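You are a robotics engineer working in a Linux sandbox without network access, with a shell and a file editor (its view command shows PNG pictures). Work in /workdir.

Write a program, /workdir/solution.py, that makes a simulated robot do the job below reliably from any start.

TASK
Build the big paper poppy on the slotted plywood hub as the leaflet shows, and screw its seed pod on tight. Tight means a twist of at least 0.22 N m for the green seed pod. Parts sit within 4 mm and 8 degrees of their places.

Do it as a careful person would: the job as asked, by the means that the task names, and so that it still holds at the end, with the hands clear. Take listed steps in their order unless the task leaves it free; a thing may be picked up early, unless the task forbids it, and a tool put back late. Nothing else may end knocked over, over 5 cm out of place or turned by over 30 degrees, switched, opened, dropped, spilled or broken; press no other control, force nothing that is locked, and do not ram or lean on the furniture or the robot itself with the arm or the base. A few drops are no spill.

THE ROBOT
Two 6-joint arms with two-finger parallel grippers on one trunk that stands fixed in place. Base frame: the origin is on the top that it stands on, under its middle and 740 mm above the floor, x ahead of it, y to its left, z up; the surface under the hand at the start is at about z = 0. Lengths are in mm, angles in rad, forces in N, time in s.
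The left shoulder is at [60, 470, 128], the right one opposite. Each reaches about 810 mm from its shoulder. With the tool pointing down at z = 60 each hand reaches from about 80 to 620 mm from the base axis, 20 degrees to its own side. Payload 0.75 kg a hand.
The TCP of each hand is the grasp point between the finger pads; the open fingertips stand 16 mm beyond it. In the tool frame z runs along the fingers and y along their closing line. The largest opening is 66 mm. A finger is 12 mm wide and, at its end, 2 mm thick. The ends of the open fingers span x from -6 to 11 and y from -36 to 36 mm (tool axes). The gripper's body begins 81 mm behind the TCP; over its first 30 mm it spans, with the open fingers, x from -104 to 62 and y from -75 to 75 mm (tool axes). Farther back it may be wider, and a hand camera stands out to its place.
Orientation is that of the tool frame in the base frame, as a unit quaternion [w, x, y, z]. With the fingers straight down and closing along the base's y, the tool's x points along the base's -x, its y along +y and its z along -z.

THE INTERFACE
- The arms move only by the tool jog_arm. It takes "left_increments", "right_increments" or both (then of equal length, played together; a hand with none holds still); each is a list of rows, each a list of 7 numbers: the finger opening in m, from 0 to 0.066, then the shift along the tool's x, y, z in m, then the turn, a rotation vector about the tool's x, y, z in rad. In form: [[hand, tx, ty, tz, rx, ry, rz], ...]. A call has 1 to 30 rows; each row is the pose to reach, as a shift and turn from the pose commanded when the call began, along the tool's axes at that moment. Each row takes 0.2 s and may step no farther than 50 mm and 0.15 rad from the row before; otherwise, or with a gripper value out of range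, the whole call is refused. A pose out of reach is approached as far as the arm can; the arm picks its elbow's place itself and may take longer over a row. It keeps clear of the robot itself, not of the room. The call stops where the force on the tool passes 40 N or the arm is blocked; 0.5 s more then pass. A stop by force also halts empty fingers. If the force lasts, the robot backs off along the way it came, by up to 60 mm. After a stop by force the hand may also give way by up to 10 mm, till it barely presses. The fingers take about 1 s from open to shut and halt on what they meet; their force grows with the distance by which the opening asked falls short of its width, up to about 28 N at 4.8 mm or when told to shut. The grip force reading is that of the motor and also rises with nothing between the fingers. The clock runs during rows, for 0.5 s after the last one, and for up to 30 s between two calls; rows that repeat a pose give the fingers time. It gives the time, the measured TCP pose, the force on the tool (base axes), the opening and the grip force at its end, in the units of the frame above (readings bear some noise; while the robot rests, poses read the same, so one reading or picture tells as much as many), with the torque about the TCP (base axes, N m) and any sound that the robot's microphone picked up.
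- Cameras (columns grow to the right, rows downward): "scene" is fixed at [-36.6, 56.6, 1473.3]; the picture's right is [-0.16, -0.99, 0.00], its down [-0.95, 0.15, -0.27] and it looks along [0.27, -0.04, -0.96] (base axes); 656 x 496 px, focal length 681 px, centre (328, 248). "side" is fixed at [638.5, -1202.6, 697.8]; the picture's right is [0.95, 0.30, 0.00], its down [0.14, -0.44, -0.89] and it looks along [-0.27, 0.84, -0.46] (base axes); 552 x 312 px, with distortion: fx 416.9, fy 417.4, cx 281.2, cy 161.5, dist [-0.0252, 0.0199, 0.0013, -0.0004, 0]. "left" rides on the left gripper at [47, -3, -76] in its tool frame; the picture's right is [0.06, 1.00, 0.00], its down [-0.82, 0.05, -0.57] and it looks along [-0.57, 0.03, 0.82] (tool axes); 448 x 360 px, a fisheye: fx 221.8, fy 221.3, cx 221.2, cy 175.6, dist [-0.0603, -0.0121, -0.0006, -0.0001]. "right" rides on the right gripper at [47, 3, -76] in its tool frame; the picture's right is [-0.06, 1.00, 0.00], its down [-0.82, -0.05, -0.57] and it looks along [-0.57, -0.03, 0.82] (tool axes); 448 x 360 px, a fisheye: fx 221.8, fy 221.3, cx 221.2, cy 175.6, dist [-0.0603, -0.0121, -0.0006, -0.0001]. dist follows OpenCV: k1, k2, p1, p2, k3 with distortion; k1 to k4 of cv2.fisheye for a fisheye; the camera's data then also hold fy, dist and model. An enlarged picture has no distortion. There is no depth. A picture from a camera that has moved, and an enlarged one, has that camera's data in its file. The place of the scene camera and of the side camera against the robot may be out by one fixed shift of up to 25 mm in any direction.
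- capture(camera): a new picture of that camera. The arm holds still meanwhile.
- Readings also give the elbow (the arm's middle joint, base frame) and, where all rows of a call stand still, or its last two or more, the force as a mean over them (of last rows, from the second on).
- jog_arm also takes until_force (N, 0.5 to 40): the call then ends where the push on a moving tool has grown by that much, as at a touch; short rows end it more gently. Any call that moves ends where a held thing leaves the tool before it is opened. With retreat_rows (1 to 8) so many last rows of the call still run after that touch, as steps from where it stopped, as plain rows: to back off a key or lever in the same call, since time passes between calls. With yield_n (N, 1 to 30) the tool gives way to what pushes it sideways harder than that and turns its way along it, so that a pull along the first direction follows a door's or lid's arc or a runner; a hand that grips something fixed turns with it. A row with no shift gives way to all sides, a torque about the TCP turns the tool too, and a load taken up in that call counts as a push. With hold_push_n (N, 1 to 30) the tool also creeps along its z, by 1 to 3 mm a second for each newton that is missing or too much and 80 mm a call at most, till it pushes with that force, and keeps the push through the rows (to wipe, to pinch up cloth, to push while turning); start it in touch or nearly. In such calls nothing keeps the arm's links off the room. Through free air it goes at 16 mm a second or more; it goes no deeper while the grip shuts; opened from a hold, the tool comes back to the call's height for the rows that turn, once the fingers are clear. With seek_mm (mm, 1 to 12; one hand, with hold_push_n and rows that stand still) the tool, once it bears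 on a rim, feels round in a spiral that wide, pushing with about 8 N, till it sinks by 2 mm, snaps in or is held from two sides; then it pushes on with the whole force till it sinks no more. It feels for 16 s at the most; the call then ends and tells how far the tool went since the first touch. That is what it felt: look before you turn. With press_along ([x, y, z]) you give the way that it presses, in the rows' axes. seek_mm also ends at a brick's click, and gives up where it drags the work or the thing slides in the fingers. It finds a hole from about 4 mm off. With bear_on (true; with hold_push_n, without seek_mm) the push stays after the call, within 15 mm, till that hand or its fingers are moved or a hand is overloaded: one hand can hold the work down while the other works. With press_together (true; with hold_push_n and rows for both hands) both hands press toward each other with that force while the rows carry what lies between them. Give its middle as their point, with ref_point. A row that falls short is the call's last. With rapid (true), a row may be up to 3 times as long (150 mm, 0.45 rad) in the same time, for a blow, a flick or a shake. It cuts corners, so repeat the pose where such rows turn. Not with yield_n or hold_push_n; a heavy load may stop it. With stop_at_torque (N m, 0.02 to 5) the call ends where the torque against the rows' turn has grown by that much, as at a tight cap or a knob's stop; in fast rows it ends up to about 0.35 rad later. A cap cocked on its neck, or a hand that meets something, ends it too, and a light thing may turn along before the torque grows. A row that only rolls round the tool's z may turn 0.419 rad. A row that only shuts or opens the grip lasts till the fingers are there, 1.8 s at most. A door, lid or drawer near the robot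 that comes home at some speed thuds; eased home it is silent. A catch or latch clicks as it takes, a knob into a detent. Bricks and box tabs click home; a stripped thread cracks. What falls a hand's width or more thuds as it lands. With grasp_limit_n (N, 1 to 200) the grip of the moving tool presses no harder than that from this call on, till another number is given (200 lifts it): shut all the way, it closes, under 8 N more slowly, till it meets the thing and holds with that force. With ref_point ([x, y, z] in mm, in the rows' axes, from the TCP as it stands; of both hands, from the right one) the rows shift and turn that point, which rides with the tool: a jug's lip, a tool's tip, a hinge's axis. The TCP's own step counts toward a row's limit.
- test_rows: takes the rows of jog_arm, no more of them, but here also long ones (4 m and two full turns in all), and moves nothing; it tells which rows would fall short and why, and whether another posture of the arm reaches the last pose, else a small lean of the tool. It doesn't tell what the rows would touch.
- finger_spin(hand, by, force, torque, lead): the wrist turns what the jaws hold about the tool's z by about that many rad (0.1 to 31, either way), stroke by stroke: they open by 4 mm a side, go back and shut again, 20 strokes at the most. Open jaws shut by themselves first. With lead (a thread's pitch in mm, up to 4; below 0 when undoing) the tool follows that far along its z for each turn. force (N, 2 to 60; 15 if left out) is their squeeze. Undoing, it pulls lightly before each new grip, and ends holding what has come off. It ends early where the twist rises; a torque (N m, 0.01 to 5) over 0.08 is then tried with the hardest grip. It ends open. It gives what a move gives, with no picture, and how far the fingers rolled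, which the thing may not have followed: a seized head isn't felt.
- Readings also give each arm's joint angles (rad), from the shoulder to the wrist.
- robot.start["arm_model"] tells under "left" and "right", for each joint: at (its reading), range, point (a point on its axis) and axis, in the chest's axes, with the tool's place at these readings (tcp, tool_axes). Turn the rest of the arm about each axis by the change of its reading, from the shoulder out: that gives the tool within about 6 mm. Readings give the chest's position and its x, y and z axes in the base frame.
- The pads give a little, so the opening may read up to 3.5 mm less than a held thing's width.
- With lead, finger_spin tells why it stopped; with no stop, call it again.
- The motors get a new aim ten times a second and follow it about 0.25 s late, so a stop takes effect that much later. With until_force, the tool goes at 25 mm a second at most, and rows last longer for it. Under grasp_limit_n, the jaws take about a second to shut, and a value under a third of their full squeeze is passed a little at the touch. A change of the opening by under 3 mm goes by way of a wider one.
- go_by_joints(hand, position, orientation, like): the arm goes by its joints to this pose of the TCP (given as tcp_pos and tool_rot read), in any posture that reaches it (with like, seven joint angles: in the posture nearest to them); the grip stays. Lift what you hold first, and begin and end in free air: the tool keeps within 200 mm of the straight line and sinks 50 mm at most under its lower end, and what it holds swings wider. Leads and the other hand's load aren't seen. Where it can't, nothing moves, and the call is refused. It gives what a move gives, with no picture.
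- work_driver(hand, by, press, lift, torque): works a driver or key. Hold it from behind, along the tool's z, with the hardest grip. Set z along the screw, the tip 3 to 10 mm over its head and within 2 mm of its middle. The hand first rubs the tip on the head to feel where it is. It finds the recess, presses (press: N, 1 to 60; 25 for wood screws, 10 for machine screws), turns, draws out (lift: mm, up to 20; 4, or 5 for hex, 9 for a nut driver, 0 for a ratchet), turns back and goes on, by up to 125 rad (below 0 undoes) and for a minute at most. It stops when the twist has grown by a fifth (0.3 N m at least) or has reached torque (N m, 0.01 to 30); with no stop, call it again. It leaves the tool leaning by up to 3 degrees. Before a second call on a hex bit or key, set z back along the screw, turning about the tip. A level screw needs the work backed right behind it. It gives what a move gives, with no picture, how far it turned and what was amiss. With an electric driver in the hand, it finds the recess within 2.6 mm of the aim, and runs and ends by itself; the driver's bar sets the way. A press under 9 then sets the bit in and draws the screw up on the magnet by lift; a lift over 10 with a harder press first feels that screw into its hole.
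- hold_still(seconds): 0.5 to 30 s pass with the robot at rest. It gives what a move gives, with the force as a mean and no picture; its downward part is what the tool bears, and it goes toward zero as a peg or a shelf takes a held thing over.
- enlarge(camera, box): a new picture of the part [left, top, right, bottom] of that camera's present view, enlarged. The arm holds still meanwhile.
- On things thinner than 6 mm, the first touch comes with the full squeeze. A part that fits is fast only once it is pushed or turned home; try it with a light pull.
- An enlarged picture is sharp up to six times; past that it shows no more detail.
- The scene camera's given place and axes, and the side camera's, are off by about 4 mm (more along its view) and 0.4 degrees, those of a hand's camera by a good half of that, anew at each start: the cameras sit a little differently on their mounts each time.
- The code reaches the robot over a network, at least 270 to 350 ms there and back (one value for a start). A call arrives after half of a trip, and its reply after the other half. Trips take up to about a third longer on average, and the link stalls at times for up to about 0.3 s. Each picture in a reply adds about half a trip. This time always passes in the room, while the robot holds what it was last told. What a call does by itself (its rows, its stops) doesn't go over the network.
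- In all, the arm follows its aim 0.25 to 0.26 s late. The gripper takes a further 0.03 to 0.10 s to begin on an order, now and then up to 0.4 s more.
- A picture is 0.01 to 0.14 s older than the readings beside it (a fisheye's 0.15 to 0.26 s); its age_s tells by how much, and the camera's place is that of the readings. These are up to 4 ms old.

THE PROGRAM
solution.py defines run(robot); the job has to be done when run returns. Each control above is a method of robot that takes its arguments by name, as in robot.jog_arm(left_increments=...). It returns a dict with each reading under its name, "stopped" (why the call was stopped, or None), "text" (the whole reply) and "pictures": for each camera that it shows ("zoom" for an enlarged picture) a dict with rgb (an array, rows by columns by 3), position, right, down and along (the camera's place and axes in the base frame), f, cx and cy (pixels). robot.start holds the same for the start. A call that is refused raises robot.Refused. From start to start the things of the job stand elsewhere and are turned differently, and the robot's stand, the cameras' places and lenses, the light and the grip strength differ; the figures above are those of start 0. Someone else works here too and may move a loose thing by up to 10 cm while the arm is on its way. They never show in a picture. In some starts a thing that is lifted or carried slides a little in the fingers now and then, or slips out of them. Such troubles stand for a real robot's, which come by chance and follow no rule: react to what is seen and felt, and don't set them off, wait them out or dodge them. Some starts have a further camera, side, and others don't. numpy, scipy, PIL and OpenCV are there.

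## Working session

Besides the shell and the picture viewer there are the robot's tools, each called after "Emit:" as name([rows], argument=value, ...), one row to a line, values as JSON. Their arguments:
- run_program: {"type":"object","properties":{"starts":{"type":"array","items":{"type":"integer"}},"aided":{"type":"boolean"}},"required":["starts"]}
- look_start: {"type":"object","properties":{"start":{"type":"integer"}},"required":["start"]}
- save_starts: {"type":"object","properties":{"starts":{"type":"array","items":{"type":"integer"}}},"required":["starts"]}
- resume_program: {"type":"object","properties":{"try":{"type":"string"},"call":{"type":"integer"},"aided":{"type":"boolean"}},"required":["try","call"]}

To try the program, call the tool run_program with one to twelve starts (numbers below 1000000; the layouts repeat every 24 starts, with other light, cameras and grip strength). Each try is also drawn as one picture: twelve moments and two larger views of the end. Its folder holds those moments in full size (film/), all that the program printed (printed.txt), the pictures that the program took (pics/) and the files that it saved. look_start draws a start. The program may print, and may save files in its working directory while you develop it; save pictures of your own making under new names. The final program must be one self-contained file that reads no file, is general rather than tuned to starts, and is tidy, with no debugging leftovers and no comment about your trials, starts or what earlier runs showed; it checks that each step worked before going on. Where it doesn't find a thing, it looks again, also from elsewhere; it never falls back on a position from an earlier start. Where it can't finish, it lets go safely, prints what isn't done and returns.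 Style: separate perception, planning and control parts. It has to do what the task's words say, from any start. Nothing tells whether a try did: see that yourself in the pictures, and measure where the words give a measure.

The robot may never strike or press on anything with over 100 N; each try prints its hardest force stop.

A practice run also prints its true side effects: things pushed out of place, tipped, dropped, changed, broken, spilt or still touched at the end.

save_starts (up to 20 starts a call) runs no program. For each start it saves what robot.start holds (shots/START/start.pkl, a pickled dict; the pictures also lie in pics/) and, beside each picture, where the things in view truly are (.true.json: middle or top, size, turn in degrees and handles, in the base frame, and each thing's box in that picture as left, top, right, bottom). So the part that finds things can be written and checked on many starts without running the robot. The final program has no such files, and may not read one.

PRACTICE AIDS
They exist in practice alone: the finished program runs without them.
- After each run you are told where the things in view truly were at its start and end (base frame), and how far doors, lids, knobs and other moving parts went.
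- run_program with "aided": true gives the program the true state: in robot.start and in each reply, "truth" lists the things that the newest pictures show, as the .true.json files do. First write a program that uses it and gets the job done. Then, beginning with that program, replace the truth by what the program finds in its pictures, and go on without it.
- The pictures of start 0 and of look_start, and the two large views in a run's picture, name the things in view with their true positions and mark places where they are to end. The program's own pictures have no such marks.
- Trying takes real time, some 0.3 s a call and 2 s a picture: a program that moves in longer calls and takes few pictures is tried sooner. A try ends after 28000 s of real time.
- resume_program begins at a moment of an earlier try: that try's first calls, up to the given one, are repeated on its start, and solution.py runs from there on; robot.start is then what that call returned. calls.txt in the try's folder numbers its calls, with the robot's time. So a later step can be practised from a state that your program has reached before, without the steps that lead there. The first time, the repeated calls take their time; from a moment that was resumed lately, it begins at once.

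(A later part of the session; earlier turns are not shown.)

View /workdir/runs/046_start141/film.png

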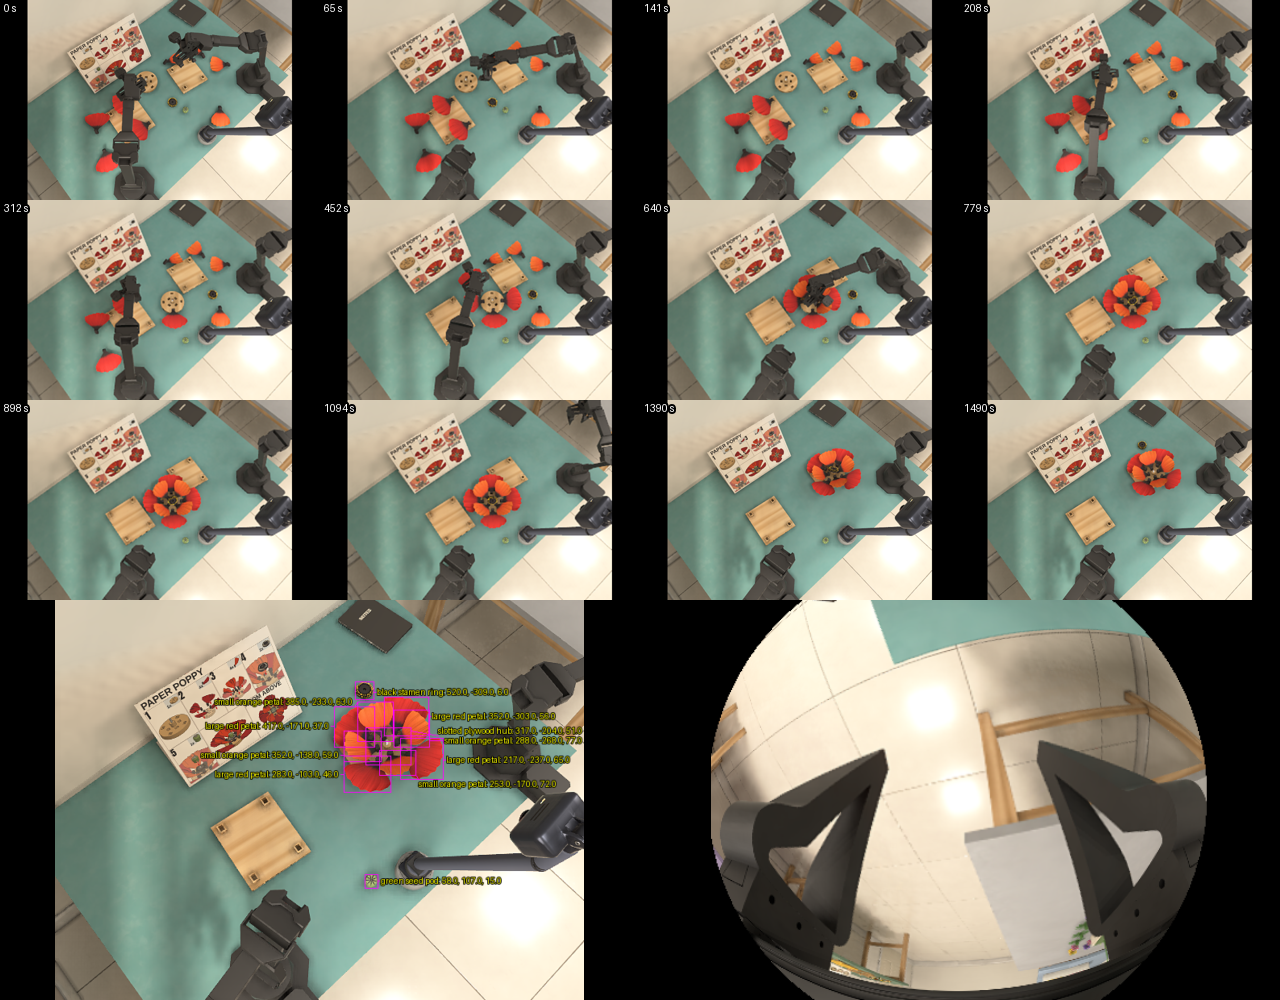

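```bash
cd /workdir/runs/046_start141; ls; ls film; ls pics | wc -l; head -5 calls.txt | cut -c1-250; grep -n "capture\|enlarge" calls.txt | grep scene | cut -c1-120 | tail -30; ls pics | grep scene | grep png | tail -30 | tr '\n' ' '
```

```text
calls.txt
film
film.png
pics
printed.txt
solution.py
00_0s.png
01_65s.png
02_141s.png
03_208s.png
04_312s.png
05_452s.png
06_640s.png
07_779s.png
08_898s.png
09_1094s.png
10_1390s.png
11_1490s.png
448
1 1.0 s go_by_joints
2 2.1 s go_by_joints
3 8.3 s jog_arm
4 9.4 s go_by_joints
5 15.8 s jog_arm
000_scene.png 009_scene.png 050_scene.png 051_scene.png 052_scene.png 078_scene.png 103_scene.png 128_scene.png 167_scene.png 219_scene.png 254_scene.png 293_scene.png 327_scene.png 360_scene.png 397_scene.png 435_scene.png 455_scene.png 467_scene.png 538_scene.png 612_scene.png 683_scene.png 700_scene.png 734_scene.png 742_scene.png 
```

```bash
cd /workdir/runs/046_start141; ls pics | grep png | awk -F_ '$1+0>=430' | tr '\n' ' '; echo; awk '$1>=430' calls.txt | grep -v "jog_arm$" | awk '{printf "%s:%s:%s ",$1,$2,substr($4,1,4)}' | cut -c1-3000; cat /workdir/dev/m.py
```

```text
430_zoom.png 431_right.png 435_scene.png 437_zoom.png 439_zoom.png 455_scene.png 456_zoom.png 459_zoom.png 461_left.png 463_zoom.png 467_scene.png 468_zoom.png 470_left.png 475_right.png 480_left.png 485_right.png 489_left.png 493_right.png 497_left.png 502_right.png 506_left.png 510_right.png 515_left.png 522_right.png 524_zoom.png 525_right.png 527_zoom.png 528_right.png 538_scene.png 539_zoom.png 541_left.png 546_right.png 551_left.png 555_right.png 560_left.png 564_right.png 568_left.png 572_right.png 576_left.png 581_right.png 586_left.png 592_right.png 594_zoom.png 595_right.png 597_zoom.png 598_right.png 612_scene.png 613_zoom.png 615_left.png 620_right.png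 625_left.png 629_right.png 634_left.png 638_right.png 642_left.png 646_right.png 650_left.png 654_right.png 659_left.png 666_right.png 668_zoom.png 669_right.png 671_zoom.png 672_right.png 683_scene.png 684_zoom.png 686_left.png 690_zoom.png 692_zoom.png 693_right.png 695_zoom.png 696_right.png 700_scene.png 702_zoom.png 704_zoom.png 705_right.png 708_zoom.png 715_zoom.png 717_zoom.png 719_zoom.png 721_zoom.png 724_zoom.png 734_scene.png 737_zoom.png 738_right.png 742_scene.png 745_zoom.png 746_right.png 
431:823.8:go_b 434:830.9:capt 437:839.1:go_b 439:845.9:capt 441:853.8:go_b 443:860.5:capt 445:867.8:go_b 447:872.3:capt 449:877.7:go_b 451:882.2:capt 453:887.6:go_b 455:893.1:capt 457:899.4:go_b 459:905.1:capt 461:911.9:go_b 463:915.2:capt 465:919.5:go_b 467:922.8:capt 469:927.1:go_b 472:934.2:capt 475:942.4:go_b 478:950.4:capt 480:955.1:enla 481:955.7:capt 483:959.5:enla 484:960.0:capt 493:980.7:go_b 494:981.1:capt 495:981.8:enla 497:988.4:capt 499:995.8:go_b 502:1002.9:capt 505:1011.0:go_b 507:1018.0:capt 509:1025.8:go_b 511:1032.7:capt 513:1039.9:go_b 515:1044.3:capt 517:1049.8:go_b 519:1054.2:capt 521:1059.7:go_b 523:1064.9:capt 525:1071.2:go_b 527:1077.0:capt 529:1083.7:go_b 531:1087.0:capt 533:1091.3:go_b 535:1094.6:capt 537:1098.9:go_b 540:1106.3:capt 543:1114.4:go_b 546:1122.5:capt 548:1127.7:enla 549:1128.3:capt 551:1132.0:enla 552:1132.5:capt 564:1160.4:go_b 565:1160.8:capt 566:1161.4:enla 568:1168.0:capt 570:1175.4:go_b 573:1182.6:capt 576:1190.9:go_b 578:1197.7:capt 580:1205.5:go_b 582:1212.3:capt 584:1219.5:go_b 586:1224.0:capt 588:1229.6:go_b 590:1234.1:capt 592:1239.5:go_b 594:1244.9:capt 596:1251.5:go_b 598:1257.3:capt 600:1264.0:go_b 602:1267.3:capt 604:1271.5:go_b 606:1274.7:capt 608:1279.0:go_b 611:1286.1:capt 614:1294.4:go_b 617:1302.2:capt 619:1307.1:enla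 620:1307.6:capt 622:1311.2:enla 623:1311.8:capt 631:1328.8:go_b 633:1335.3:go_b 634:1335.7:capt 635:1336.8:enla 637:1343.2:capt 639:1350.6:go_b 641:1356.3:enla 643:1359.6:enla 644:1360.2:capt 646:1378.4:enla 647:1378.9:capt 650:1389.2:go_b 651:1389.6:capt 653:1396.4:enla 655:1399.9:enla 656:1400.4:capt 659:1409.1:enla 666:1422.6:enla 668:1424.2:enla 670:1425.9:enla 672:1427.7:enla 675:1434.2:enla 684:1454.2:go_b 685:1454.5:capt 688:1463.0:enla 689:1463.5:capt 692:1472.2:go_b 693:1472.6:capt 696:1480.7:enla 697:1481.2:capt 700:1489.8:go_b 
#!/usr/bin/env python3
"""montage: m.py out cols scale files..."""
import sys
from PIL import Image, ImageDraw
out,cols,sc=sys.argv[1],int(sys.argv[2]),float(sys.argv[3])
ims=[Image.open(n).convert('RGB') for n in sys.argv[4:]]
ims=[i.resize((int(i.size[0]*sc),int(i.size[1]*sc)),Image.LANCZOS) for i in ims]
w=max(i.size[0] for i in ims);h=max(i.size[1] for i in ims)
W=Image.new('RGB',(w*cols,h*((len(ims)+cols-1)//cols)))
for j,i in enumerate(ims):
    ImageDraw.Draw(i).text((3,3),sys.argv[4+j].split('/')[-1][:-4],fill=(255,255,0))
    W.paste(i,((j%cols)*w,(j//cols)*h))
W.save('/workdir/v/'+out+'.png')
```

```bash
cd /workdir/runs/046_start141/pics; python3 /workdir/dev/m.py a 4 0.6 435_scene.png 437_zoom.png 439_zoom.png 455_scene.png 456_zoom.png 459_zoom.png 463_zoom.png 468_zoom.png 524_zoom.png 527_zoom.png 539_zoom.png 597_zoom.png 671_zoom.png 684_zoom.png 700_scene.png 702_zoom.png; ls | grep png | awk -F_ '$1+0>=395 && $1+0<=440' | tr '\n' ' '
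```

```text
397_scene.png 399_zoom.png 401_zoom.png 408_zoom.png 409_zoom.png 410_zoom.png 411_right.png 419_zoom.png 420_right.png 423_zoom.png 424_right.png 430_zoom.png 431_right.png 435_scene.png 437_zoom.png 439_zoom.png 
```

View /workdir/v/a.png

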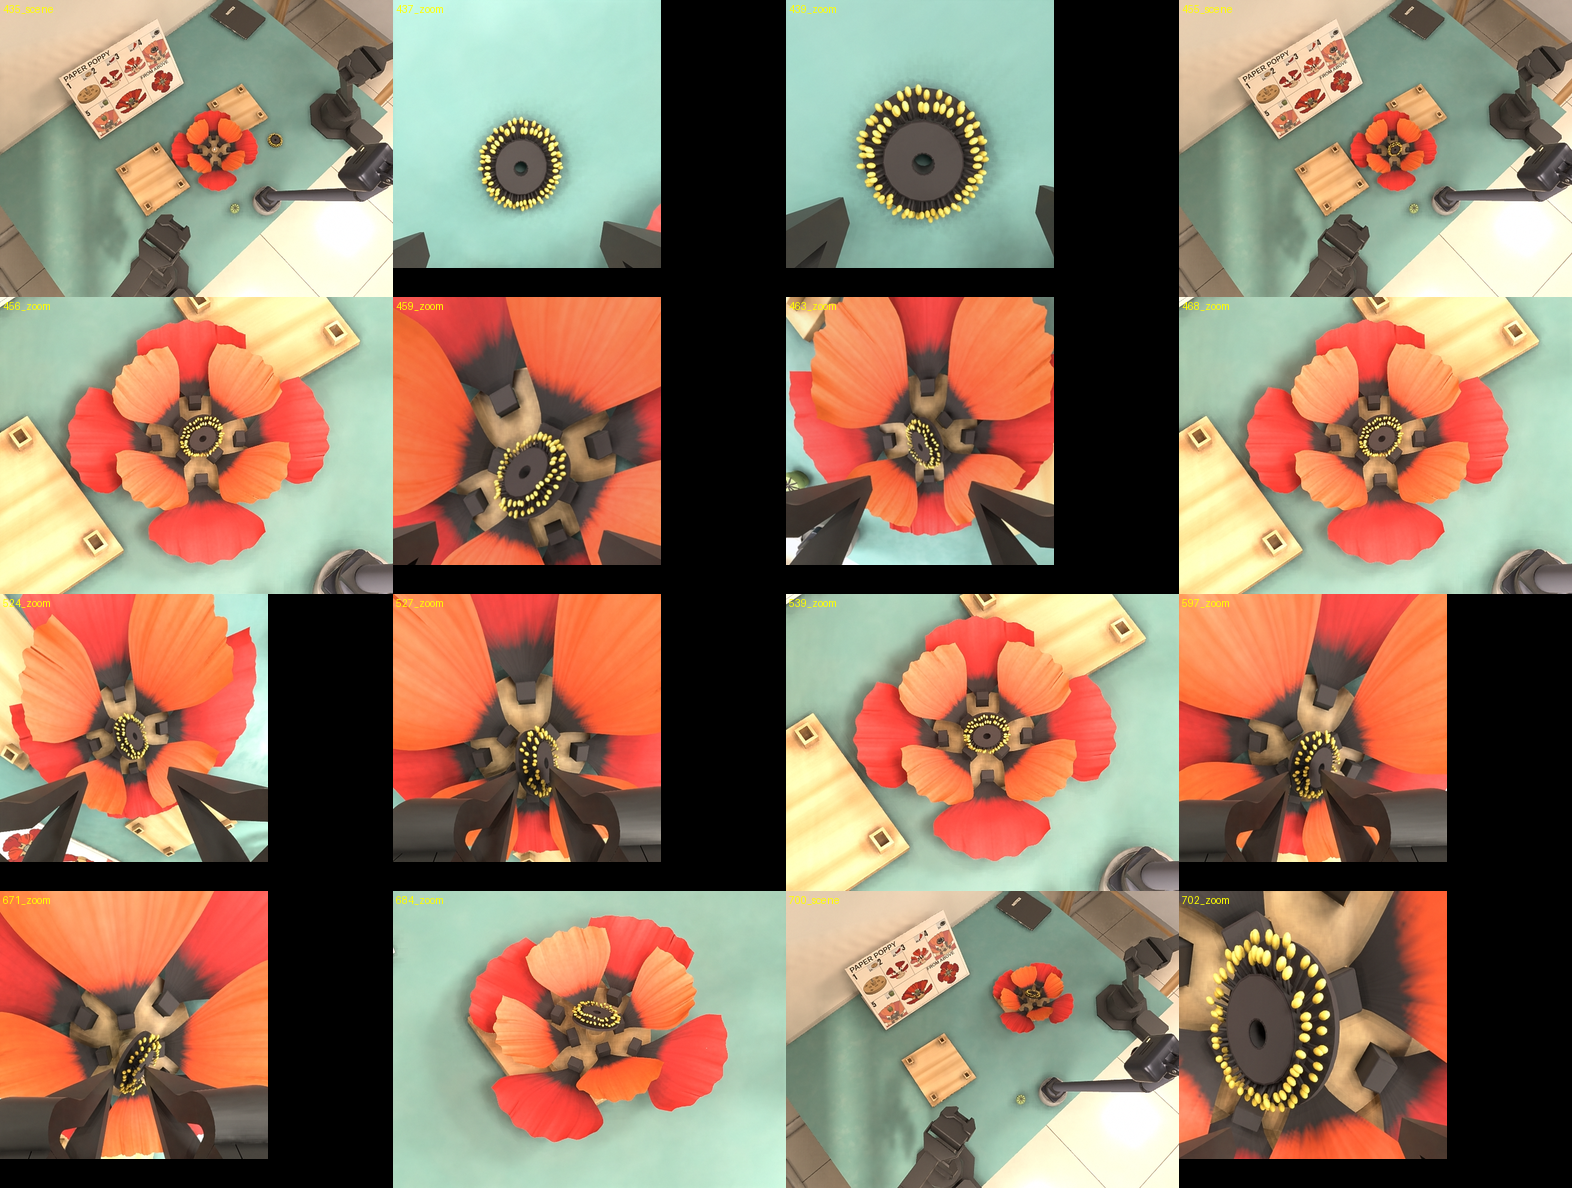

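```bash
cd /workdir/dev/src; cat 24_search.py 28_world.py 29_sight.py
```

```text
# What a pixel shows ...
UNKNOWN, TABLE, PALE, CRIMSON, SCARLET, ORANGE, BLACK, LIME, BROWN = range(9)
# ... and how well that agrees with each shade that a part's figure is drawn in.
AGREEMENT = {name: np.array(row, np.float32) for name, row in {
    "large": (0, -1.5, -1.5, 1.0, 1.0, -0.3, 0, 0, 0),
    "small": (0, -1.5, -1.0, -0.3, 1.0, 1.0, 0, 0, 0),
    "black": (0, -1.5, -1.5, -0.2, -0.2, -0.5, 1.0, -1.0, 0),
    "wood": (0, -1.5, 1.0, 0, 0, 0, 0, 0, 0),
    "slot": (0, -3.0, -4.0, 0, 0, 0, 4.0, 0, 4.0),
    "anthers": (0, -1.0, 0, -1.0, -1.0, -0.5, 0.2, 0.5, 1.0),
    "green": (0, -0.7, -0.3, -1.0, -1.0, -1.0, -0.3, 1.0, 0),
    "card": (0, -1.5, 0, 0, 0, 0, 0, 0, 0),
    "table": (0, 1.0, -0.5, 0, 0, 0, 0, 0, 0),
    "clear": (0, 1.0, 0.6, 0, 0, 0, -0.7, 0, 0),
    "halo": (0, 0.3, 0, -0.2, -0.2, -0.2, -0.2, -0.2, 0)}.items()}
SHADES = list(AGREEMENT)
TABLE_COLOUR = np.array([130.0, 168.0, 160.0])
PLAIN_COLOURS = np.float32([TABLE_COLOUR] * 3 + [(200, 40, 30)] * 3 + [(40, 40, 40), (150, 200, 90), TABLE_COLOUR])

Patch = namedtuple("Patch", "points shade convex")
Match = namedtuple("Match", "score pose clash")


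def hue_saturation_value(rgb):
    hue, saturation, value = cv2.split(cv2.cvtColor(np.ascontiguousarray(rgb, np.float32) / 255, cv2.COLOR_RGB2HSV))
    return (hue + 60) % 360 - 60, saturation, value


def white_balance(picture):
    """The gains that give the table top its usual colour in a camera's pictures."""
    hue, saturation, value = hue_saturation_value(picture["rgb"])
    table = (hue > 125) & (hue < 215) & (saturation > 0.12) & (value > 0.2)
    return (TABLE_COLOUR / np.median(picture["rgb"][table], 0) if table.sum() > 200 else np.ones(3)).astype(np.float32)


def classify(rgb, glare, spot=0):
    """The material at each pixel; warm patches up to spot pixels wide that are darker than all round are brown."""
    hue, saturation, value = hue_saturation_value(rgb)
    vivid = (hue < 24) & (saturation > 0.45)
    faded = (hue < 18) & (saturation > np.interp(hue, (8, 18), (0.22, 0.38))) & (value > 0.6)
    glaring = (hue < 45) & (saturation > 0.5) & (rgb[..., 0] > glare)
    paper = (hue > -25) & (value > 0.3) & (vivid | faded | glaring)
    green = (hue > np.where(rgb[..., 0] < 0.7 * glare, 55, 66)) & (hue <= 125)
    warm = (hue > 20) & (hue < 66) & ~green & (saturation > 0.27)
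    sunken = value < 0.8 * cv2.morphologyEx(value, cv2.MORPH_CLOSE, np.ones((spot, spot), np.uint8)) if spot else False
    rules = ((TABLE, (hue > 125) & (hue < 215) & (saturation > 0.11) & (value > 0.23)),
             (BROWN, warm & sunken & (value > 0.2)),
             (CRIMSON, paper & (hue < 5.5)), (SCARLET, paper & (hue < 9)), (ORANGE, paper),
             (LIME, green & (saturation > 0.15) & (value > 0.3)),
             (BROWN, warm & (value > 0.26) & (value < 0.5)),
             (BLACK, value < np.where(saturation < 0.2, 0.5, 0.41)))
    return np.select([mask for _, mask in rules], [material for material, _ in rules], PALE).astype(np.uint8)


def plain(view):
    """The view in flat colours, without shadows or grain for an outline to catch on."""
    flat = copy.copy(view)
    flat.rgb = cv2.GaussianBlur(PLAIN_COLOURS[classify(view.rgb, view.glare)], (0, 0), 1.0)
    return flat


def petal_figure(kind):
    blade = BLADES[kind]
    return [Patch(blade.border, "black", False), Patch(blade.coloured, kind, False), Patch(PEG_CORNERS, "black", True)]


FIGURES = {"large": petal_figure("large"), "small": petal_figure("small"),
           "ring": [Patch(drum(RING_RADIUS, 0, 8), "anthers", True), Patch(circle(RING_CORE, RING_TOP), "black", True)],
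           "pod": [Patch(np.concatenate([circle(*ring) for ring in POD_PROFILE]), "green", True)]}


def flower_figure(fitted):
    """The hub with what has been fitted to it."""
    figure = [Patch(drum(HUB_RADIUS, 0, HUB_TOP, 36), "wood", True)]
    figure += [Patch(carry(slot, rectangle(*SLOT_HALF, HUB_TOP - SLOT_FLOOR)), "slot", True) for slot in SLOTS]
    figure += [Patch(drum(BOSS_RADIUS, HUB_TOP, BOSS_TOP), "wood", True)]
    return figure + [patch._replace(points=carry(pose, patch.points))
                     for place, (kind, pose) in RESTING.items() if place in fitted for patch in FIGURES[kind]]


def leaflet_face(top=LEAFLET_HEIGHT, half=LEAFLET_HALF):
    return np.array([(z * np.tan(LEAFLET_LEAN), y, z) for y, z in ((half, 0), (half, top), (-half, top), (-half, 0))])


class Chart:
    """A view redrawn as a map of the materials on a level plane; rows run along y and columns along x."""

    def __init__(self, view, low, high, height=10.0, pitch=2.0):
        self.eye, self.low, self.height, self.pitch = view.pose[:3, 3], np.array(low, float), height, pitch
        x, y = np.meshgrid(np.arange(low[0], high[0], pitch), np.arange(low[1], high[1], pitch))
        pixels = view.project(np.dstack([x, y, np.full_like(x, height, dtype=float)]))
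        steep = np.hypot(x - self.eye[0], y - self.eye[1]) < 2 * (self.eye[2] - height)
        self.material = classify(view.colours(pixels), view.glare, int(28 / pitch)) * (view.shows(pixels) & steep)

    @classmethod
    def around(cls, view, point, radius, height=10.0):
        return cls(view, point[:2] - radius, point[:2] + radius, height)

    def cells(self, points):
        """Where points in space appear on the chart."""
        rays = points - self.eye
        reach = (self.height - self.eye[2]) / np.minimum(rays[:, 2:], -20.0)
        return (self.eye[:2] + reach * rays[:, :2] - self.low) / self.pitch

    def point(self, cell, height):
        """The point at some height that appears in a cell."""
        ray = np.r_[self.low + np.multiply(cell, self.pitch), self.height] - self.eye
        return self.eye + ray * (height - self.eye[2]) / ray[2]

    def polygons(self, figure, pose):
        for patch in figure:
            corners = np.rint(self.cells(carry(pose, patch.points)) * 8).astype(np.int32)
            yield cv2.convexHull(corners)[:, 0] if patch.convex else corners

    def region(self, figure, pose, margin):
        mask = np.zeros_like(self.material)
        for polygon in self.polygons(figure, pose):
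            cv2.fillPoly(mask, [polygon], 1, shift=3)
            cv2.polylines(mask, [polygon], True, 1, int(2 * margin / self.pitch), shift=3)
        return mask > 0

    def without(self, mask):
        """The chart with a region that is accounted for taken off."""
        rest = copy.copy(self)
        rest.material = self.material * ~mask
        return rest

    def less(self, figure, pose, margin=5.0):
        return self.without(self.region(figure, pose, margin))

    def match(self, figure, pose, reach):
        """Shift a figure by up to reach mm to where it agrees best; a score of 1 is full agreement."""
        polygons = list(self.polygons(figure, pose))
        halo, play = int(8 / self.pitch), int(reach / self.pitch)
        corner = np.concatenate(polygons).min(0) // 8 - halo
        size = np.concatenate(polygons).max(0) // 8 + halo + 2 - corner
        drawing = np.full(size[::-1], 255, np.uint8)
        for polygon, patch in zip(polygons, figure):
            cv2.fillPoly(drawing, [(polygon - 8 * corner).astype(np.int32)], SHADES.index(patch.shade), shift=3)
        near = cv2.erode(drawing, cv2.getStructuringElement(cv2.MORPH_ELLIPSE, (2 * halo + 1,) * 2)) < 255
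        drawing[near & (drawing == 255)] = SHADES.index("halo")
        window = cv2.warpAffine(self.material, np.c_[np.eye(2), play - corner], tuple(map(int, size + 2 * play)),
                                flags=cv2.INTER_NEAREST, borderValue=UNKNOWN)
        layers = [(AGREEMENT[SHADES[k]], (drawing == k).astype(np.float32)) for k in np.unique(drawing)[:-1]]
        full = sum(weights.max() * mask.sum() for weights, mask in layers)
        scores = sum(cv2.matchTemplate(weights[window], mask, cv2.TM_CCORR) for weights, mask in layers)
        ramp = np.abs(np.arange(-play, play + 1)) * 1e-6 * full
        _, top, _, (column, row) = cv2.minMaxLoc(scores - ramp - ramp[:, None])
        under = window[row:row + size[1], column:column + size[0]]
        clash = -sum((np.minimum(weights, 0)[under] * mask).sum() for weights, mask in layers)
        nearness = (self.eye[2] - carry(pose, figure[0].points)[:, 2].mean()) / (self.eye[2] - self.height)
        return Match(top / full, shift(*(np.array([column, row]) - play) * self.pitch * nearness) @ pose, clash / full)

    def search(self, figure, poses, reach, turns=(0,)):
        """The best match among some poses, refined by small turns about the figure's middle."""
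        best = max((self.match(figure, pose, reach) for pose in poses), key=lambda match: match.score)
        middle = shift(*carry(best.pose, figure[0].points.mean(0)))
        turned = [middle @ frame(rot_z(turn * DEG)) @ inverse(middle) @ best.pose for turn in turns]
        return max((self.match(figure, pose, min(reach, 20 + reach / 10)) for pose in turned),
                   key=lambda match: match.score)


def headings(point, span, step):
    return [frame(rot_z(yaw * DEG), point) for yaw in np.arange(-span / 2, span / 2, step)]


def search_leaflet(chart):
    front = rectangle(40, LEAFLET_HALF + 50) + (-40, 0, 0)
    figure = [Patch(np.r_[front, leaflet_face(120, LEAFLET_HALF + 50)], "table", True),
              Patch(leaflet_face(160), "card", True)]
    return chart.search(figure, headings((550, 0, 0), 60, 5), 300, range(-3, 4))


def board_figure(half):
    return [Patch(rectangle(*half, BOARD_TOP), "wood", True)]


def search_boards(chart):
    """Both boards; either size is tried first, since petals may hide which is which."""
    tries = []
    for halves in (BOARD_HALVES, BOARD_HALVES[::-1]):
        rest, matches = chart, {}
        for half in halves:
            figure = [Patch(rectangle(half[0] + 15, half[1] + 15), "table", True)] + board_figure(half)
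            matches[half] = rest.search(figure, headings((300, 0, 0), 180, 10), 600, range(-6, 7, 2))
            rest = rest.less(board_figure(half), matches[half].pose)
        tries.append(matches)
    best = max(tries, key=lambda matches: sum(match.score for match in matches.values()))
    return [Board(match.pose, half) for half, match in best.items() if match.score > 0.25]


def search_round(chart, kind, point, reach):
    """The ring or the pod."""
    surround = Patch(circle((RING_RADIUS if kind == "ring" else POD_RADIUS) + 10, 8), "clear", True)
    return chart.search([surround] + FIGURES[kind], [shift(*point[:2])], reach)


def search_flower(chart, fitted, point, reach):
    alike = all((slot in fitted) == ((slot + 2) % 8 in fitted) for slot in range(8))
    poses = headings((*point[:2], 0), 90 if alike else 360, 7.5)
    return chart.search(flower_figure(fitted), poses, reach, (-4, -2, 0, 2, 4))


def search_petals(chart):
    """The kinds and matches of all petals on a chart, the plainest first."""
    found, tried = [], np.zeros_like(chart.material)
    for _ in range(16):
        paper = np.isin(chart.material, (CRIMSON, SCARLET, ORANGE)) & (tried == 0)
        _, depth, _, cell = cv2.minMaxLoc(cv2.distanceTransform(paper.astype(np.uint8), cv2.DIST_L2, 3))
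        if depth * chart.pitch < 10:
            break
        matches = {}
        for kind, blade in BLADES.items():
            poses = [pose for yaw in np.arange(0, 360, 15) * DEG
                     for pose in (blade.lying(yaw), frame(rot_z(yaw) @ rot_y(SOCKET_PITCH), (0, 0, BOARD_TOP)))]
            middles = [carry(pose, blade.middle) for pose in poses]
            poses = [shift(*(chart.point(cell, middle[2]) - middle)) @ pose for pose, middle in zip(poses, middles)]
            matches[kind] = chart.search(FIGURES[kind], poses, 44, (-9, -6, -3, 0, 3, 6, 9))
        kind = max(matches, key=lambda kind: matches[kind].score * np.ptp(BLADES[kind].border[:, 1]))
        if matches[kind].score > 0.3:
            found.append((kind, matches[kind]))
            chart = chart.less(FIGURES[kind], matches[kind].pose)
        cv2.circle(tried, cell, int(depth), 1, -1)
    return sorted(found, key=lambda item: -item[1].score)


class World:
    """What is known of the table: where things are and how far the flower has got."""

    LOW, HIGH, PITCH = np.array([-120.0, -800.0]), np.array([780.0, 800.0]), 2.0

    def __init__(self):
        self.hub, self.fitted, self.loose = None, set(), []
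        self.leaflet, self.boards = None, []
        self.phantoms = []  # parts that seemed to be there from afar, and weren't on a closer look
        self.ground, self.table = None, None  # a map of where things may be put, and the table top's outline

    def open_places(self, kind=None):
        return [place for place, (belongs, _) in PLACES.items() if place not in self.fitted and kind in (None, belongs)]

    def due(self):
        """The loose parts of the kind that the leaflet asks for next."""
        return [part for part in self.loose if part.kind == PLACES[self.open_places()[0]][0]]

    def place_of(self, part):
        """The open place that a part counted as loose has in fact gone into, if any."""
        for place in self.open_places(part.kind) * (part in self.due()):
            seat = self.hub.pose @ RESTING[place][1]
            turn = np.linalg.norm(difference(seat, part.pose)[:3]) if part.kind in BLADES else tilt(part.pose)
            x, y, z = carry(inverse(seat), part.pose[:3, 3])
            if turn < 7 * DEG and np.hypot(x, y) < 4 and z < 12:
                return place
        return None

    def missing(self):
        """The kinds of the things that are still to be found."""
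        wanted = Counter(PLACES[place][0] for place in self.open_places()) - Counter(part.kind for part in self.loose)
        return ["hub"] * (self.hub is None) + list(wanted.elements())

    def map_fixtures(self, view):
        """Find the table top, the leaflet and the boards in a view of the whole table."""
        chart = Chart(view, self.LOW, self.HIGH, 0.0, self.PITCH)
        self.ground = cv2.morphologyEx((chart.material == TABLE).astype(np.uint8), cv2.MORPH_OPEN, np.ones((3, 3))) > 0
        self.table = self.LOW + self.PITCH * cv2.convexHull(cv2.findNonZero(self.ground.astype(np.uint8)))[:, 0]
        coarse = Chart(view, self.LOW, self.HIGH, 0.0, 2 * self.PITCH)
        leaflet = search_leaflet(coarse)
        self.leaflet = leaflet.pose if leaflet.score > 0.3 else None
        self.boards = search_boards(self.table_only(coarse))

    def edge_gap(self, point):
        """How far a point is from the table's edge."""
        return cv2.pointPolygonTest(self.table.astype(np.float32), tuple(map(float, point)), True)

    def table_only(self, chart):
        """The chart without the leaflet's drawings and without what lies beyond the table's edges."""
        table = [Patch(np.c_[self.table, np.zeros(len(self.table))], "table", True)]
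        chart = chart.without(~chart.region(table, np.eye(4), 5))
        return chart if self.leaflet is None else chart.less([Patch(leaflet_face(), "card", True)], self.leaflet, 8)

    def unexplained(self, chart, save=None):
        """The chart without the leaflet and without all known parts save one."""
        chart = self.table_only(chart)
        for part in [self.hub] * (self.hub is not None) + self.loose:
            if part is not save:
                chart = chart.less(self.figure(part), part.pose)
        return chart

    def figure(self, part):
        return flower_figure(self.fitted) if part.kind == "hub" else FIGURES[part.kind]

    def off_boards(self, chart):
        """The chart without the boards' wood, which looks like the hub's."""
        for board in self.boards:
            region = chart.region(board_figure(board.half), board.pose, 5)
            chart = chart.without(region & np.isin(chart.material, (PALE, BROWN)))
        return chart

    def review(self, view):
        """Forget what a view belies, and look in it for what is missing."""
        chart = self.table_only(Chart(view, self.LOW, self.HIGH, 10.0, self.PITCH))
        for part in [self.hub] * (self.hub is not None) + self.loose:
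            match = chart.match(self.figure(part), part.pose, 16)
            if match.clash > 0.22:
                self.forget(part)
            elif match.score > 0.5 and distance(match.pose, part.pose) > 12:
                part.pose = match.pose
        if self.hub is None:
            match = search_flower(self.off_boards(self.unexplained(chart)), self.fitted, (330, 0), 420)
            self.hub = Part("hub", match.pose) if match.score > 0.35 else None
        if self.hub is not None:
            self.review_slots(chart)
        if set(BLADES) & set(self.missing()):
            for kind, match in search_petals(self.unexplained(chart)):
                self.take_in(kind, self.supported(kind, match.pose))
        for kind in {"ring", "pod"} & set(self.missing()):
            self.take_in(kind, self.spot_round(chart, kind, (330, 0), 700))
        for part in [self.hub] * (self.hub is not None) + self.loose:
            self.ground |= chart.region(self.figure(part), part.pose, 12)
        self.ground |= chart.material == TABLE

    def review_slots(self, chart):
        """Strike off fitted petals that aren't there, and take in missing ones that seem to stand in a slot."""
        for slot in range(len(SLOTS)):
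            kind, seat = RESTING[slot]
            match = chart.match(FIGURES[kind], self.hub.pose @ seat, 16 if slot in self.fitted else 6)
            if match.clash > 0.5:
                self.fitted.discard(slot)
            elif match.score > 0.6 and slot not in self.fitted:
                self.take_in(kind, self.hub.pose @ seat)

    def take_in(self, kind, pose):
        """Count a find as a loose part if one of its kind is missing, and if it isn't known to be a phantom."""
        others = [part for part in self.phantoms + self.loose if part.kind == kind]
        if pose is not None and kind in self.missing() and all(distance(part.pose, pose) > 20 for part in others):
            self.loose.append(Part(kind, pose))

    def spot_round(self, chart, kind, point, reach, save=None):
        """The rough pose of the ring or the pod, on the table or else fallen into the flower; or None."""
        match = search_round(self.unexplained(chart, save), kind, point, reach)
        if match.score > 0.5:
            return match.pose
        if self.hub is not None:
            match = chart.match(FIGURES[kind], shift(z=BOSS_TOP) @ self.hub.pose, FLOWER_RADIUS - 30)
        return match.pose if match.score > 0.5 else None

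    def forget(self, part):
        if part is self.hub:
            self.hub = None
        elif part in self.loose:
            self.loose.remove(part)

    def supported(self, kind, pose):
        """A petal's rough pose, made upright in a slot or a socket and lying anywhere else."""
        for slot in self.open_places(kind) * (self.hub is not None):
            seat = self.hub.pose @ RESTING[slot][1]
            if distance(seat, pose) < 20 and abs(wrap(heading(pose) - heading(seat))) < 0.15:
                return seat
        for board in self.boards:
            square = abs(wrap(heading(pose) - heading(board.pose), np.pi / 2)) < 0.15
            for socket in board.sockets():
                if square and np.linalg.norm((socket - pose[:3, 3])[:2]) < 22:
                    return frame(rot_z(heading(pose)) @ rot_y(SOCKET_PITCH), socket)
        return BLADES[kind].laid(pose)


HEIGHTS = {"ring": RING_TOP, "pod": POD_TOP}
LEVEL = 0.002  # how far a thing that lies flat may seem to be tilted, in rad


def refine(view, outline, pose, doubt, reach):
    """Fit an outline that is already within reach mm of its edges."""
    reaches = [step for step in (8, 6, 4, 3, 2, 1.4, 1, 0.7, 0.5) if step <= reach] + [0.5]
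    return align(view, outline, pose, doubt, reaches)


def fit_petal(view, kind, guesses, doubt):
    """A petal's full pose from rough ones: first by its colours alone, then by its edges."""
    flat = plain(view)
    rough = max((align(flat, OUTLINES[kind], guess, doubt, (14, 11, 8, 6, 4, 3, 2, 2)) for guess in guesses),
                key=lambda fit: fit.count)
    return refine(view, OUTLINES[kind], rough.pose, np.multiply(doubt, 0.5), 2)


def fit_supported(view, kind, pose):
    """A petal's pose, given a rough one and that it rests on the table, in a socket or in a slot."""
    axes = np.kron(np.eye(2), pose[:3, :3])

    def prior(level, turn, sideways):
        return axes.T @ np.diag(1 / np.square([level, level, turn, sideways, sideways, 2.0])) @ axes
    outline = resting_outline(kind, pose)
    rough = align(plain(view), outline, pose, prior(0.01, 0.15, 10), (14, 11, 8, 6, 4, 3, 2, 2))
    return refine(view, outline, rough.pose, prior(0.025, 0.05, 4), 3)


def has_moved(view, figure, pose):
    """Whether a view belies that a thing is still at some pose."""
    chart = Chart.around(view, pose[:3, 3], 220)
    here, around = chart.match(figure, pose, 4), chart.match(figure, pose, 30)
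    return here.clash > 0.25 or around.score > here.score + 0.12


def sight_flower(view, world, reach, doubt):
    """The hub's pose, within reach mm of where it is thought to be, or None."""
    pose, figure = world.hub.pose, flower_figure(world.fitted)
    if reach > 6:
        chart = world.off_boards(world.unexplained(Chart.around(view, pose[:3, 3], reach + 190, HUB_TOP), world.hub))
        match = chart.search(figure, [pose @ turn for turn in headings((0, 0, 0), 24, 6)], reach, (-3, -1.5, 0, 1.5, 3))
        pose, reach = match.pose, 4
    fit = refine(view, flower_outline(world.fitted), pose, doubt, reach)
    return fit if fit.share > 0.6 and fit.count > 25 else None


def sight_petal(view, chart, world, part):
    """The best of a petal's fits either way up, resting as usual or leaning on something."""
    kind, blade = part.kind, BLADES[part.kind]
    found = [match.pose for other, match in search_petals(chart) if other == kind] or [part.pose]
    pose = min(found, key=lambda pose: np.linalg.norm(carry(pose, blade.middle) - carry(part.pose, blade.middle)))
    rolls = [shift(*blade.middle) @ frame(rot_x(roll * DEG)) @ shift(*-blade.middle) for roll in (0, -14, 14)]
    doubt = (0.3, 0.3, 0.2, 15, 15, 15)
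    guesses = [chart.match(FIGURES[kind], part.pose, 40).pose] + [pose @ roll for roll in rolls]
    free = fit_petal(view, kind, guesses, doubt)
    flipped = fit_petal(view, kind, [blade.laid(pose, True) @ roll for roll in rolls], doubt)
    fits = [(0.0, fit_supported(view, kind, world.supported(kind, rough))) for rough in (pose, free.pose)]
    fits += [(0.04, free), (0.04, fit_supported(view, kind, blade.laid(flipped.pose, True))), (0.08, flipped)]
    return max(fits, key=lambda entry: entry[1].share + entry[1].count / 400 - entry[0])[1]


def shows_its_marks(view, kind, pose):
    """Whether the face toward the camera is as it should be: the pod's dark star and the ring's anthers are on top."""
    sight = unit(carry(inverse(pose), view.pose[:3, 3]) - (0, 0, HEIGHTS[kind] / 2))
    on_top = sight[2] > 0
    points = circle(24 if kind == "ring" else 8, (HEIGHTS[kind] - 1) * on_top, 90)
    red, green, blue = view.colours(view.project(carry(pose, points))[None])[0].T
    marked = red - blue > 35 if kind == "ring" else green < 0.7 * np.percentile(green, 88)
    return abs(sight[2]) < 0.15 or (marked.mean() > 0.15) == on_top


def sight_round(view, kind, pose):
    """The fit of the ring or the pod near a rough pose: standing level if it does, and else in any attitude."""
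    fit = refine(view, OUTLINES[kind], pose, (LEVEL, LEVEL, LEVEL, 5, 5, 5), 4)
    if fit.share > 0.8 and shows_its_marks(view, kind, fit.pose):
        return fit
    middle, fits = shift(z=HEIGHTS[kind] / 2), [(0.0, fit)]
    pitches = (30, 90, 150) if kind == "pod" else (20, 45, 150)
    for pitch, yaw in [(180, 0), *itertools.product(pitches, range(0, 360, 30))]:
        guess = pose @ middle @ frame(rot_z(yaw * DEG) @ rot_y(pitch * DEG)) @ inverse(middle)
        handicap, slant, depth = (0.04, LEVEL, 5) if pitch == 180 else (0.08, 0.3, 15)
        doubt = (slant, slant, LEVEL, depth, depth, depth)
        fits.append((handicap, align(view, OUTLINES[kind], guess, doubt, (6, 4, 3, 2, 1, 0.5, 0.5))))
    return max(fits, key=lambda entry: entry[1].share - entry[0] + shows_its_marks(view, kind, entry[1].pose))[1]


def sight_loose(view, world, part):
    """A loose part's pose in a close view of the place where it is thought to be, or None."""
    chart = Chart.around(view, part.pose[:3, 3], 230)
    if part.kind in BLADES:
        fit = sight_petal(view, world.unexplained(chart, part), world, part)
    else:
        pose = world.spot_round(chart, part.kind, part.pose[:3, 3], 130, part)
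        fit = pose is not None and sight_round(view, part.kind, pose)
    return fit if fit and fit.share > 0.55 else None


def sight_held(view, kind, grip, roughly):
    """The pose, in the tool's axes, of the part between the fingers, or None."""
    if kind not in BLADES:
        fit = refine(view, OUTLINES[kind], view.tool @ grip, (0.02, 0.02, LEVEL, 3, 3, 2), 4 if roughly else 2)
    elif roughly:
        pads = carry(inverse(grip), (PAD_X, 0, 10))
        lever = np.block([[np.eye(3), np.zeros((3, 3))], [np.cross(np.eye(3), pads).T, np.eye(3)]])
        prior = lever.T @ np.diag(1 / np.square([0.04, 0.08, 0.04, 2.0, 1.0, 2.0])) @ lever
        swings = [shift(*pads) @ frame(rot_y(angle * DEG)) @ shift(*-pads)
                  for angle in (0, -9, 9, -18, 18, -30, 30, 45)]
        fits = [refine(view, OUTLINES[kind], view.tool @ grip @ swing, prior, 4) for swing in swings]
        fit = max(fits, key=lambda fit: fit.share + fit.count / 200 + 0.1 * (fit is fits[0]))
    else:
        fit = refine(view, OUTLINES[kind], view.tool @ grip, (0.01, 0.015, 0.01, 1, 1, 1), 1.4)
    return inverse(view.tool) @ fit.pose if fit.share > 0.55 and fit.count > 15 else None


def sight_fitted(view, world, place, height=POD_TRAVEL):
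    """The pose of the part in a place on the flower, or None; a pod is expected at some height above its seat."""
    kind, pose = RESTING[place]
    doubt = (0.03, 0.05, 0.02, 0.7, 0.7, 5) if kind in BLADES else (0.01, 0.01, LEVEL, 0.5, 0.5, 5)
    guess = world.hub.pose @ pose @ shift(z=height * (kind == "pod"))
    fit = refine(view, fitted_outline(place, world.fitted), guess, doubt, 3)
    return fit.pose if fit.share > (0.55 if kind in BLADES else 0.4) else None


def is_home(place, pose):
    """Whether a part at this pose in the hub's frame is fitted; the pod only has to stand on the stud."""
    miss = difference(RESTING[place][1], pose)
    highest = POD_TRAVEL + 3 if place == "pod" else 3.0
    return np.linalg.norm(miss[:3]) < 3.5 * DEG and np.linalg.norm(miss[3:5]) < 2.5 and -2.5 < miss[5] < highest


def cover_part(view, kind, pose):
    for patch in FIGURES[kind]:
        view.cover(carry(pose, patch.points), patch.convex, 1.0 if patch.convex else 3.0)


def arm_hulls(kinematics, angles):
    """Convex clouds that take in an arm's foot, links and hand."""
    shoulder, elbow, wrist = kinematics.joints_at(angles)
    ball = np.r_[drum(42, -35, 35, 8), circle(55, 0, 8)]
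    hand = carry(kinematics.forward(angles), np.r_[HAND_CORNERS, finger_hull(WIDE_OPEN, 1), finger_hull(WIDE_OPEN, -1)])
    return [drum(ARM_FOOT, 0, 20) + shoulder * (1, 1, 0), np.r_[ball + shoulder, ball + elbow],
            np.r_[ball + elbow, ball + wrist], hand]
```

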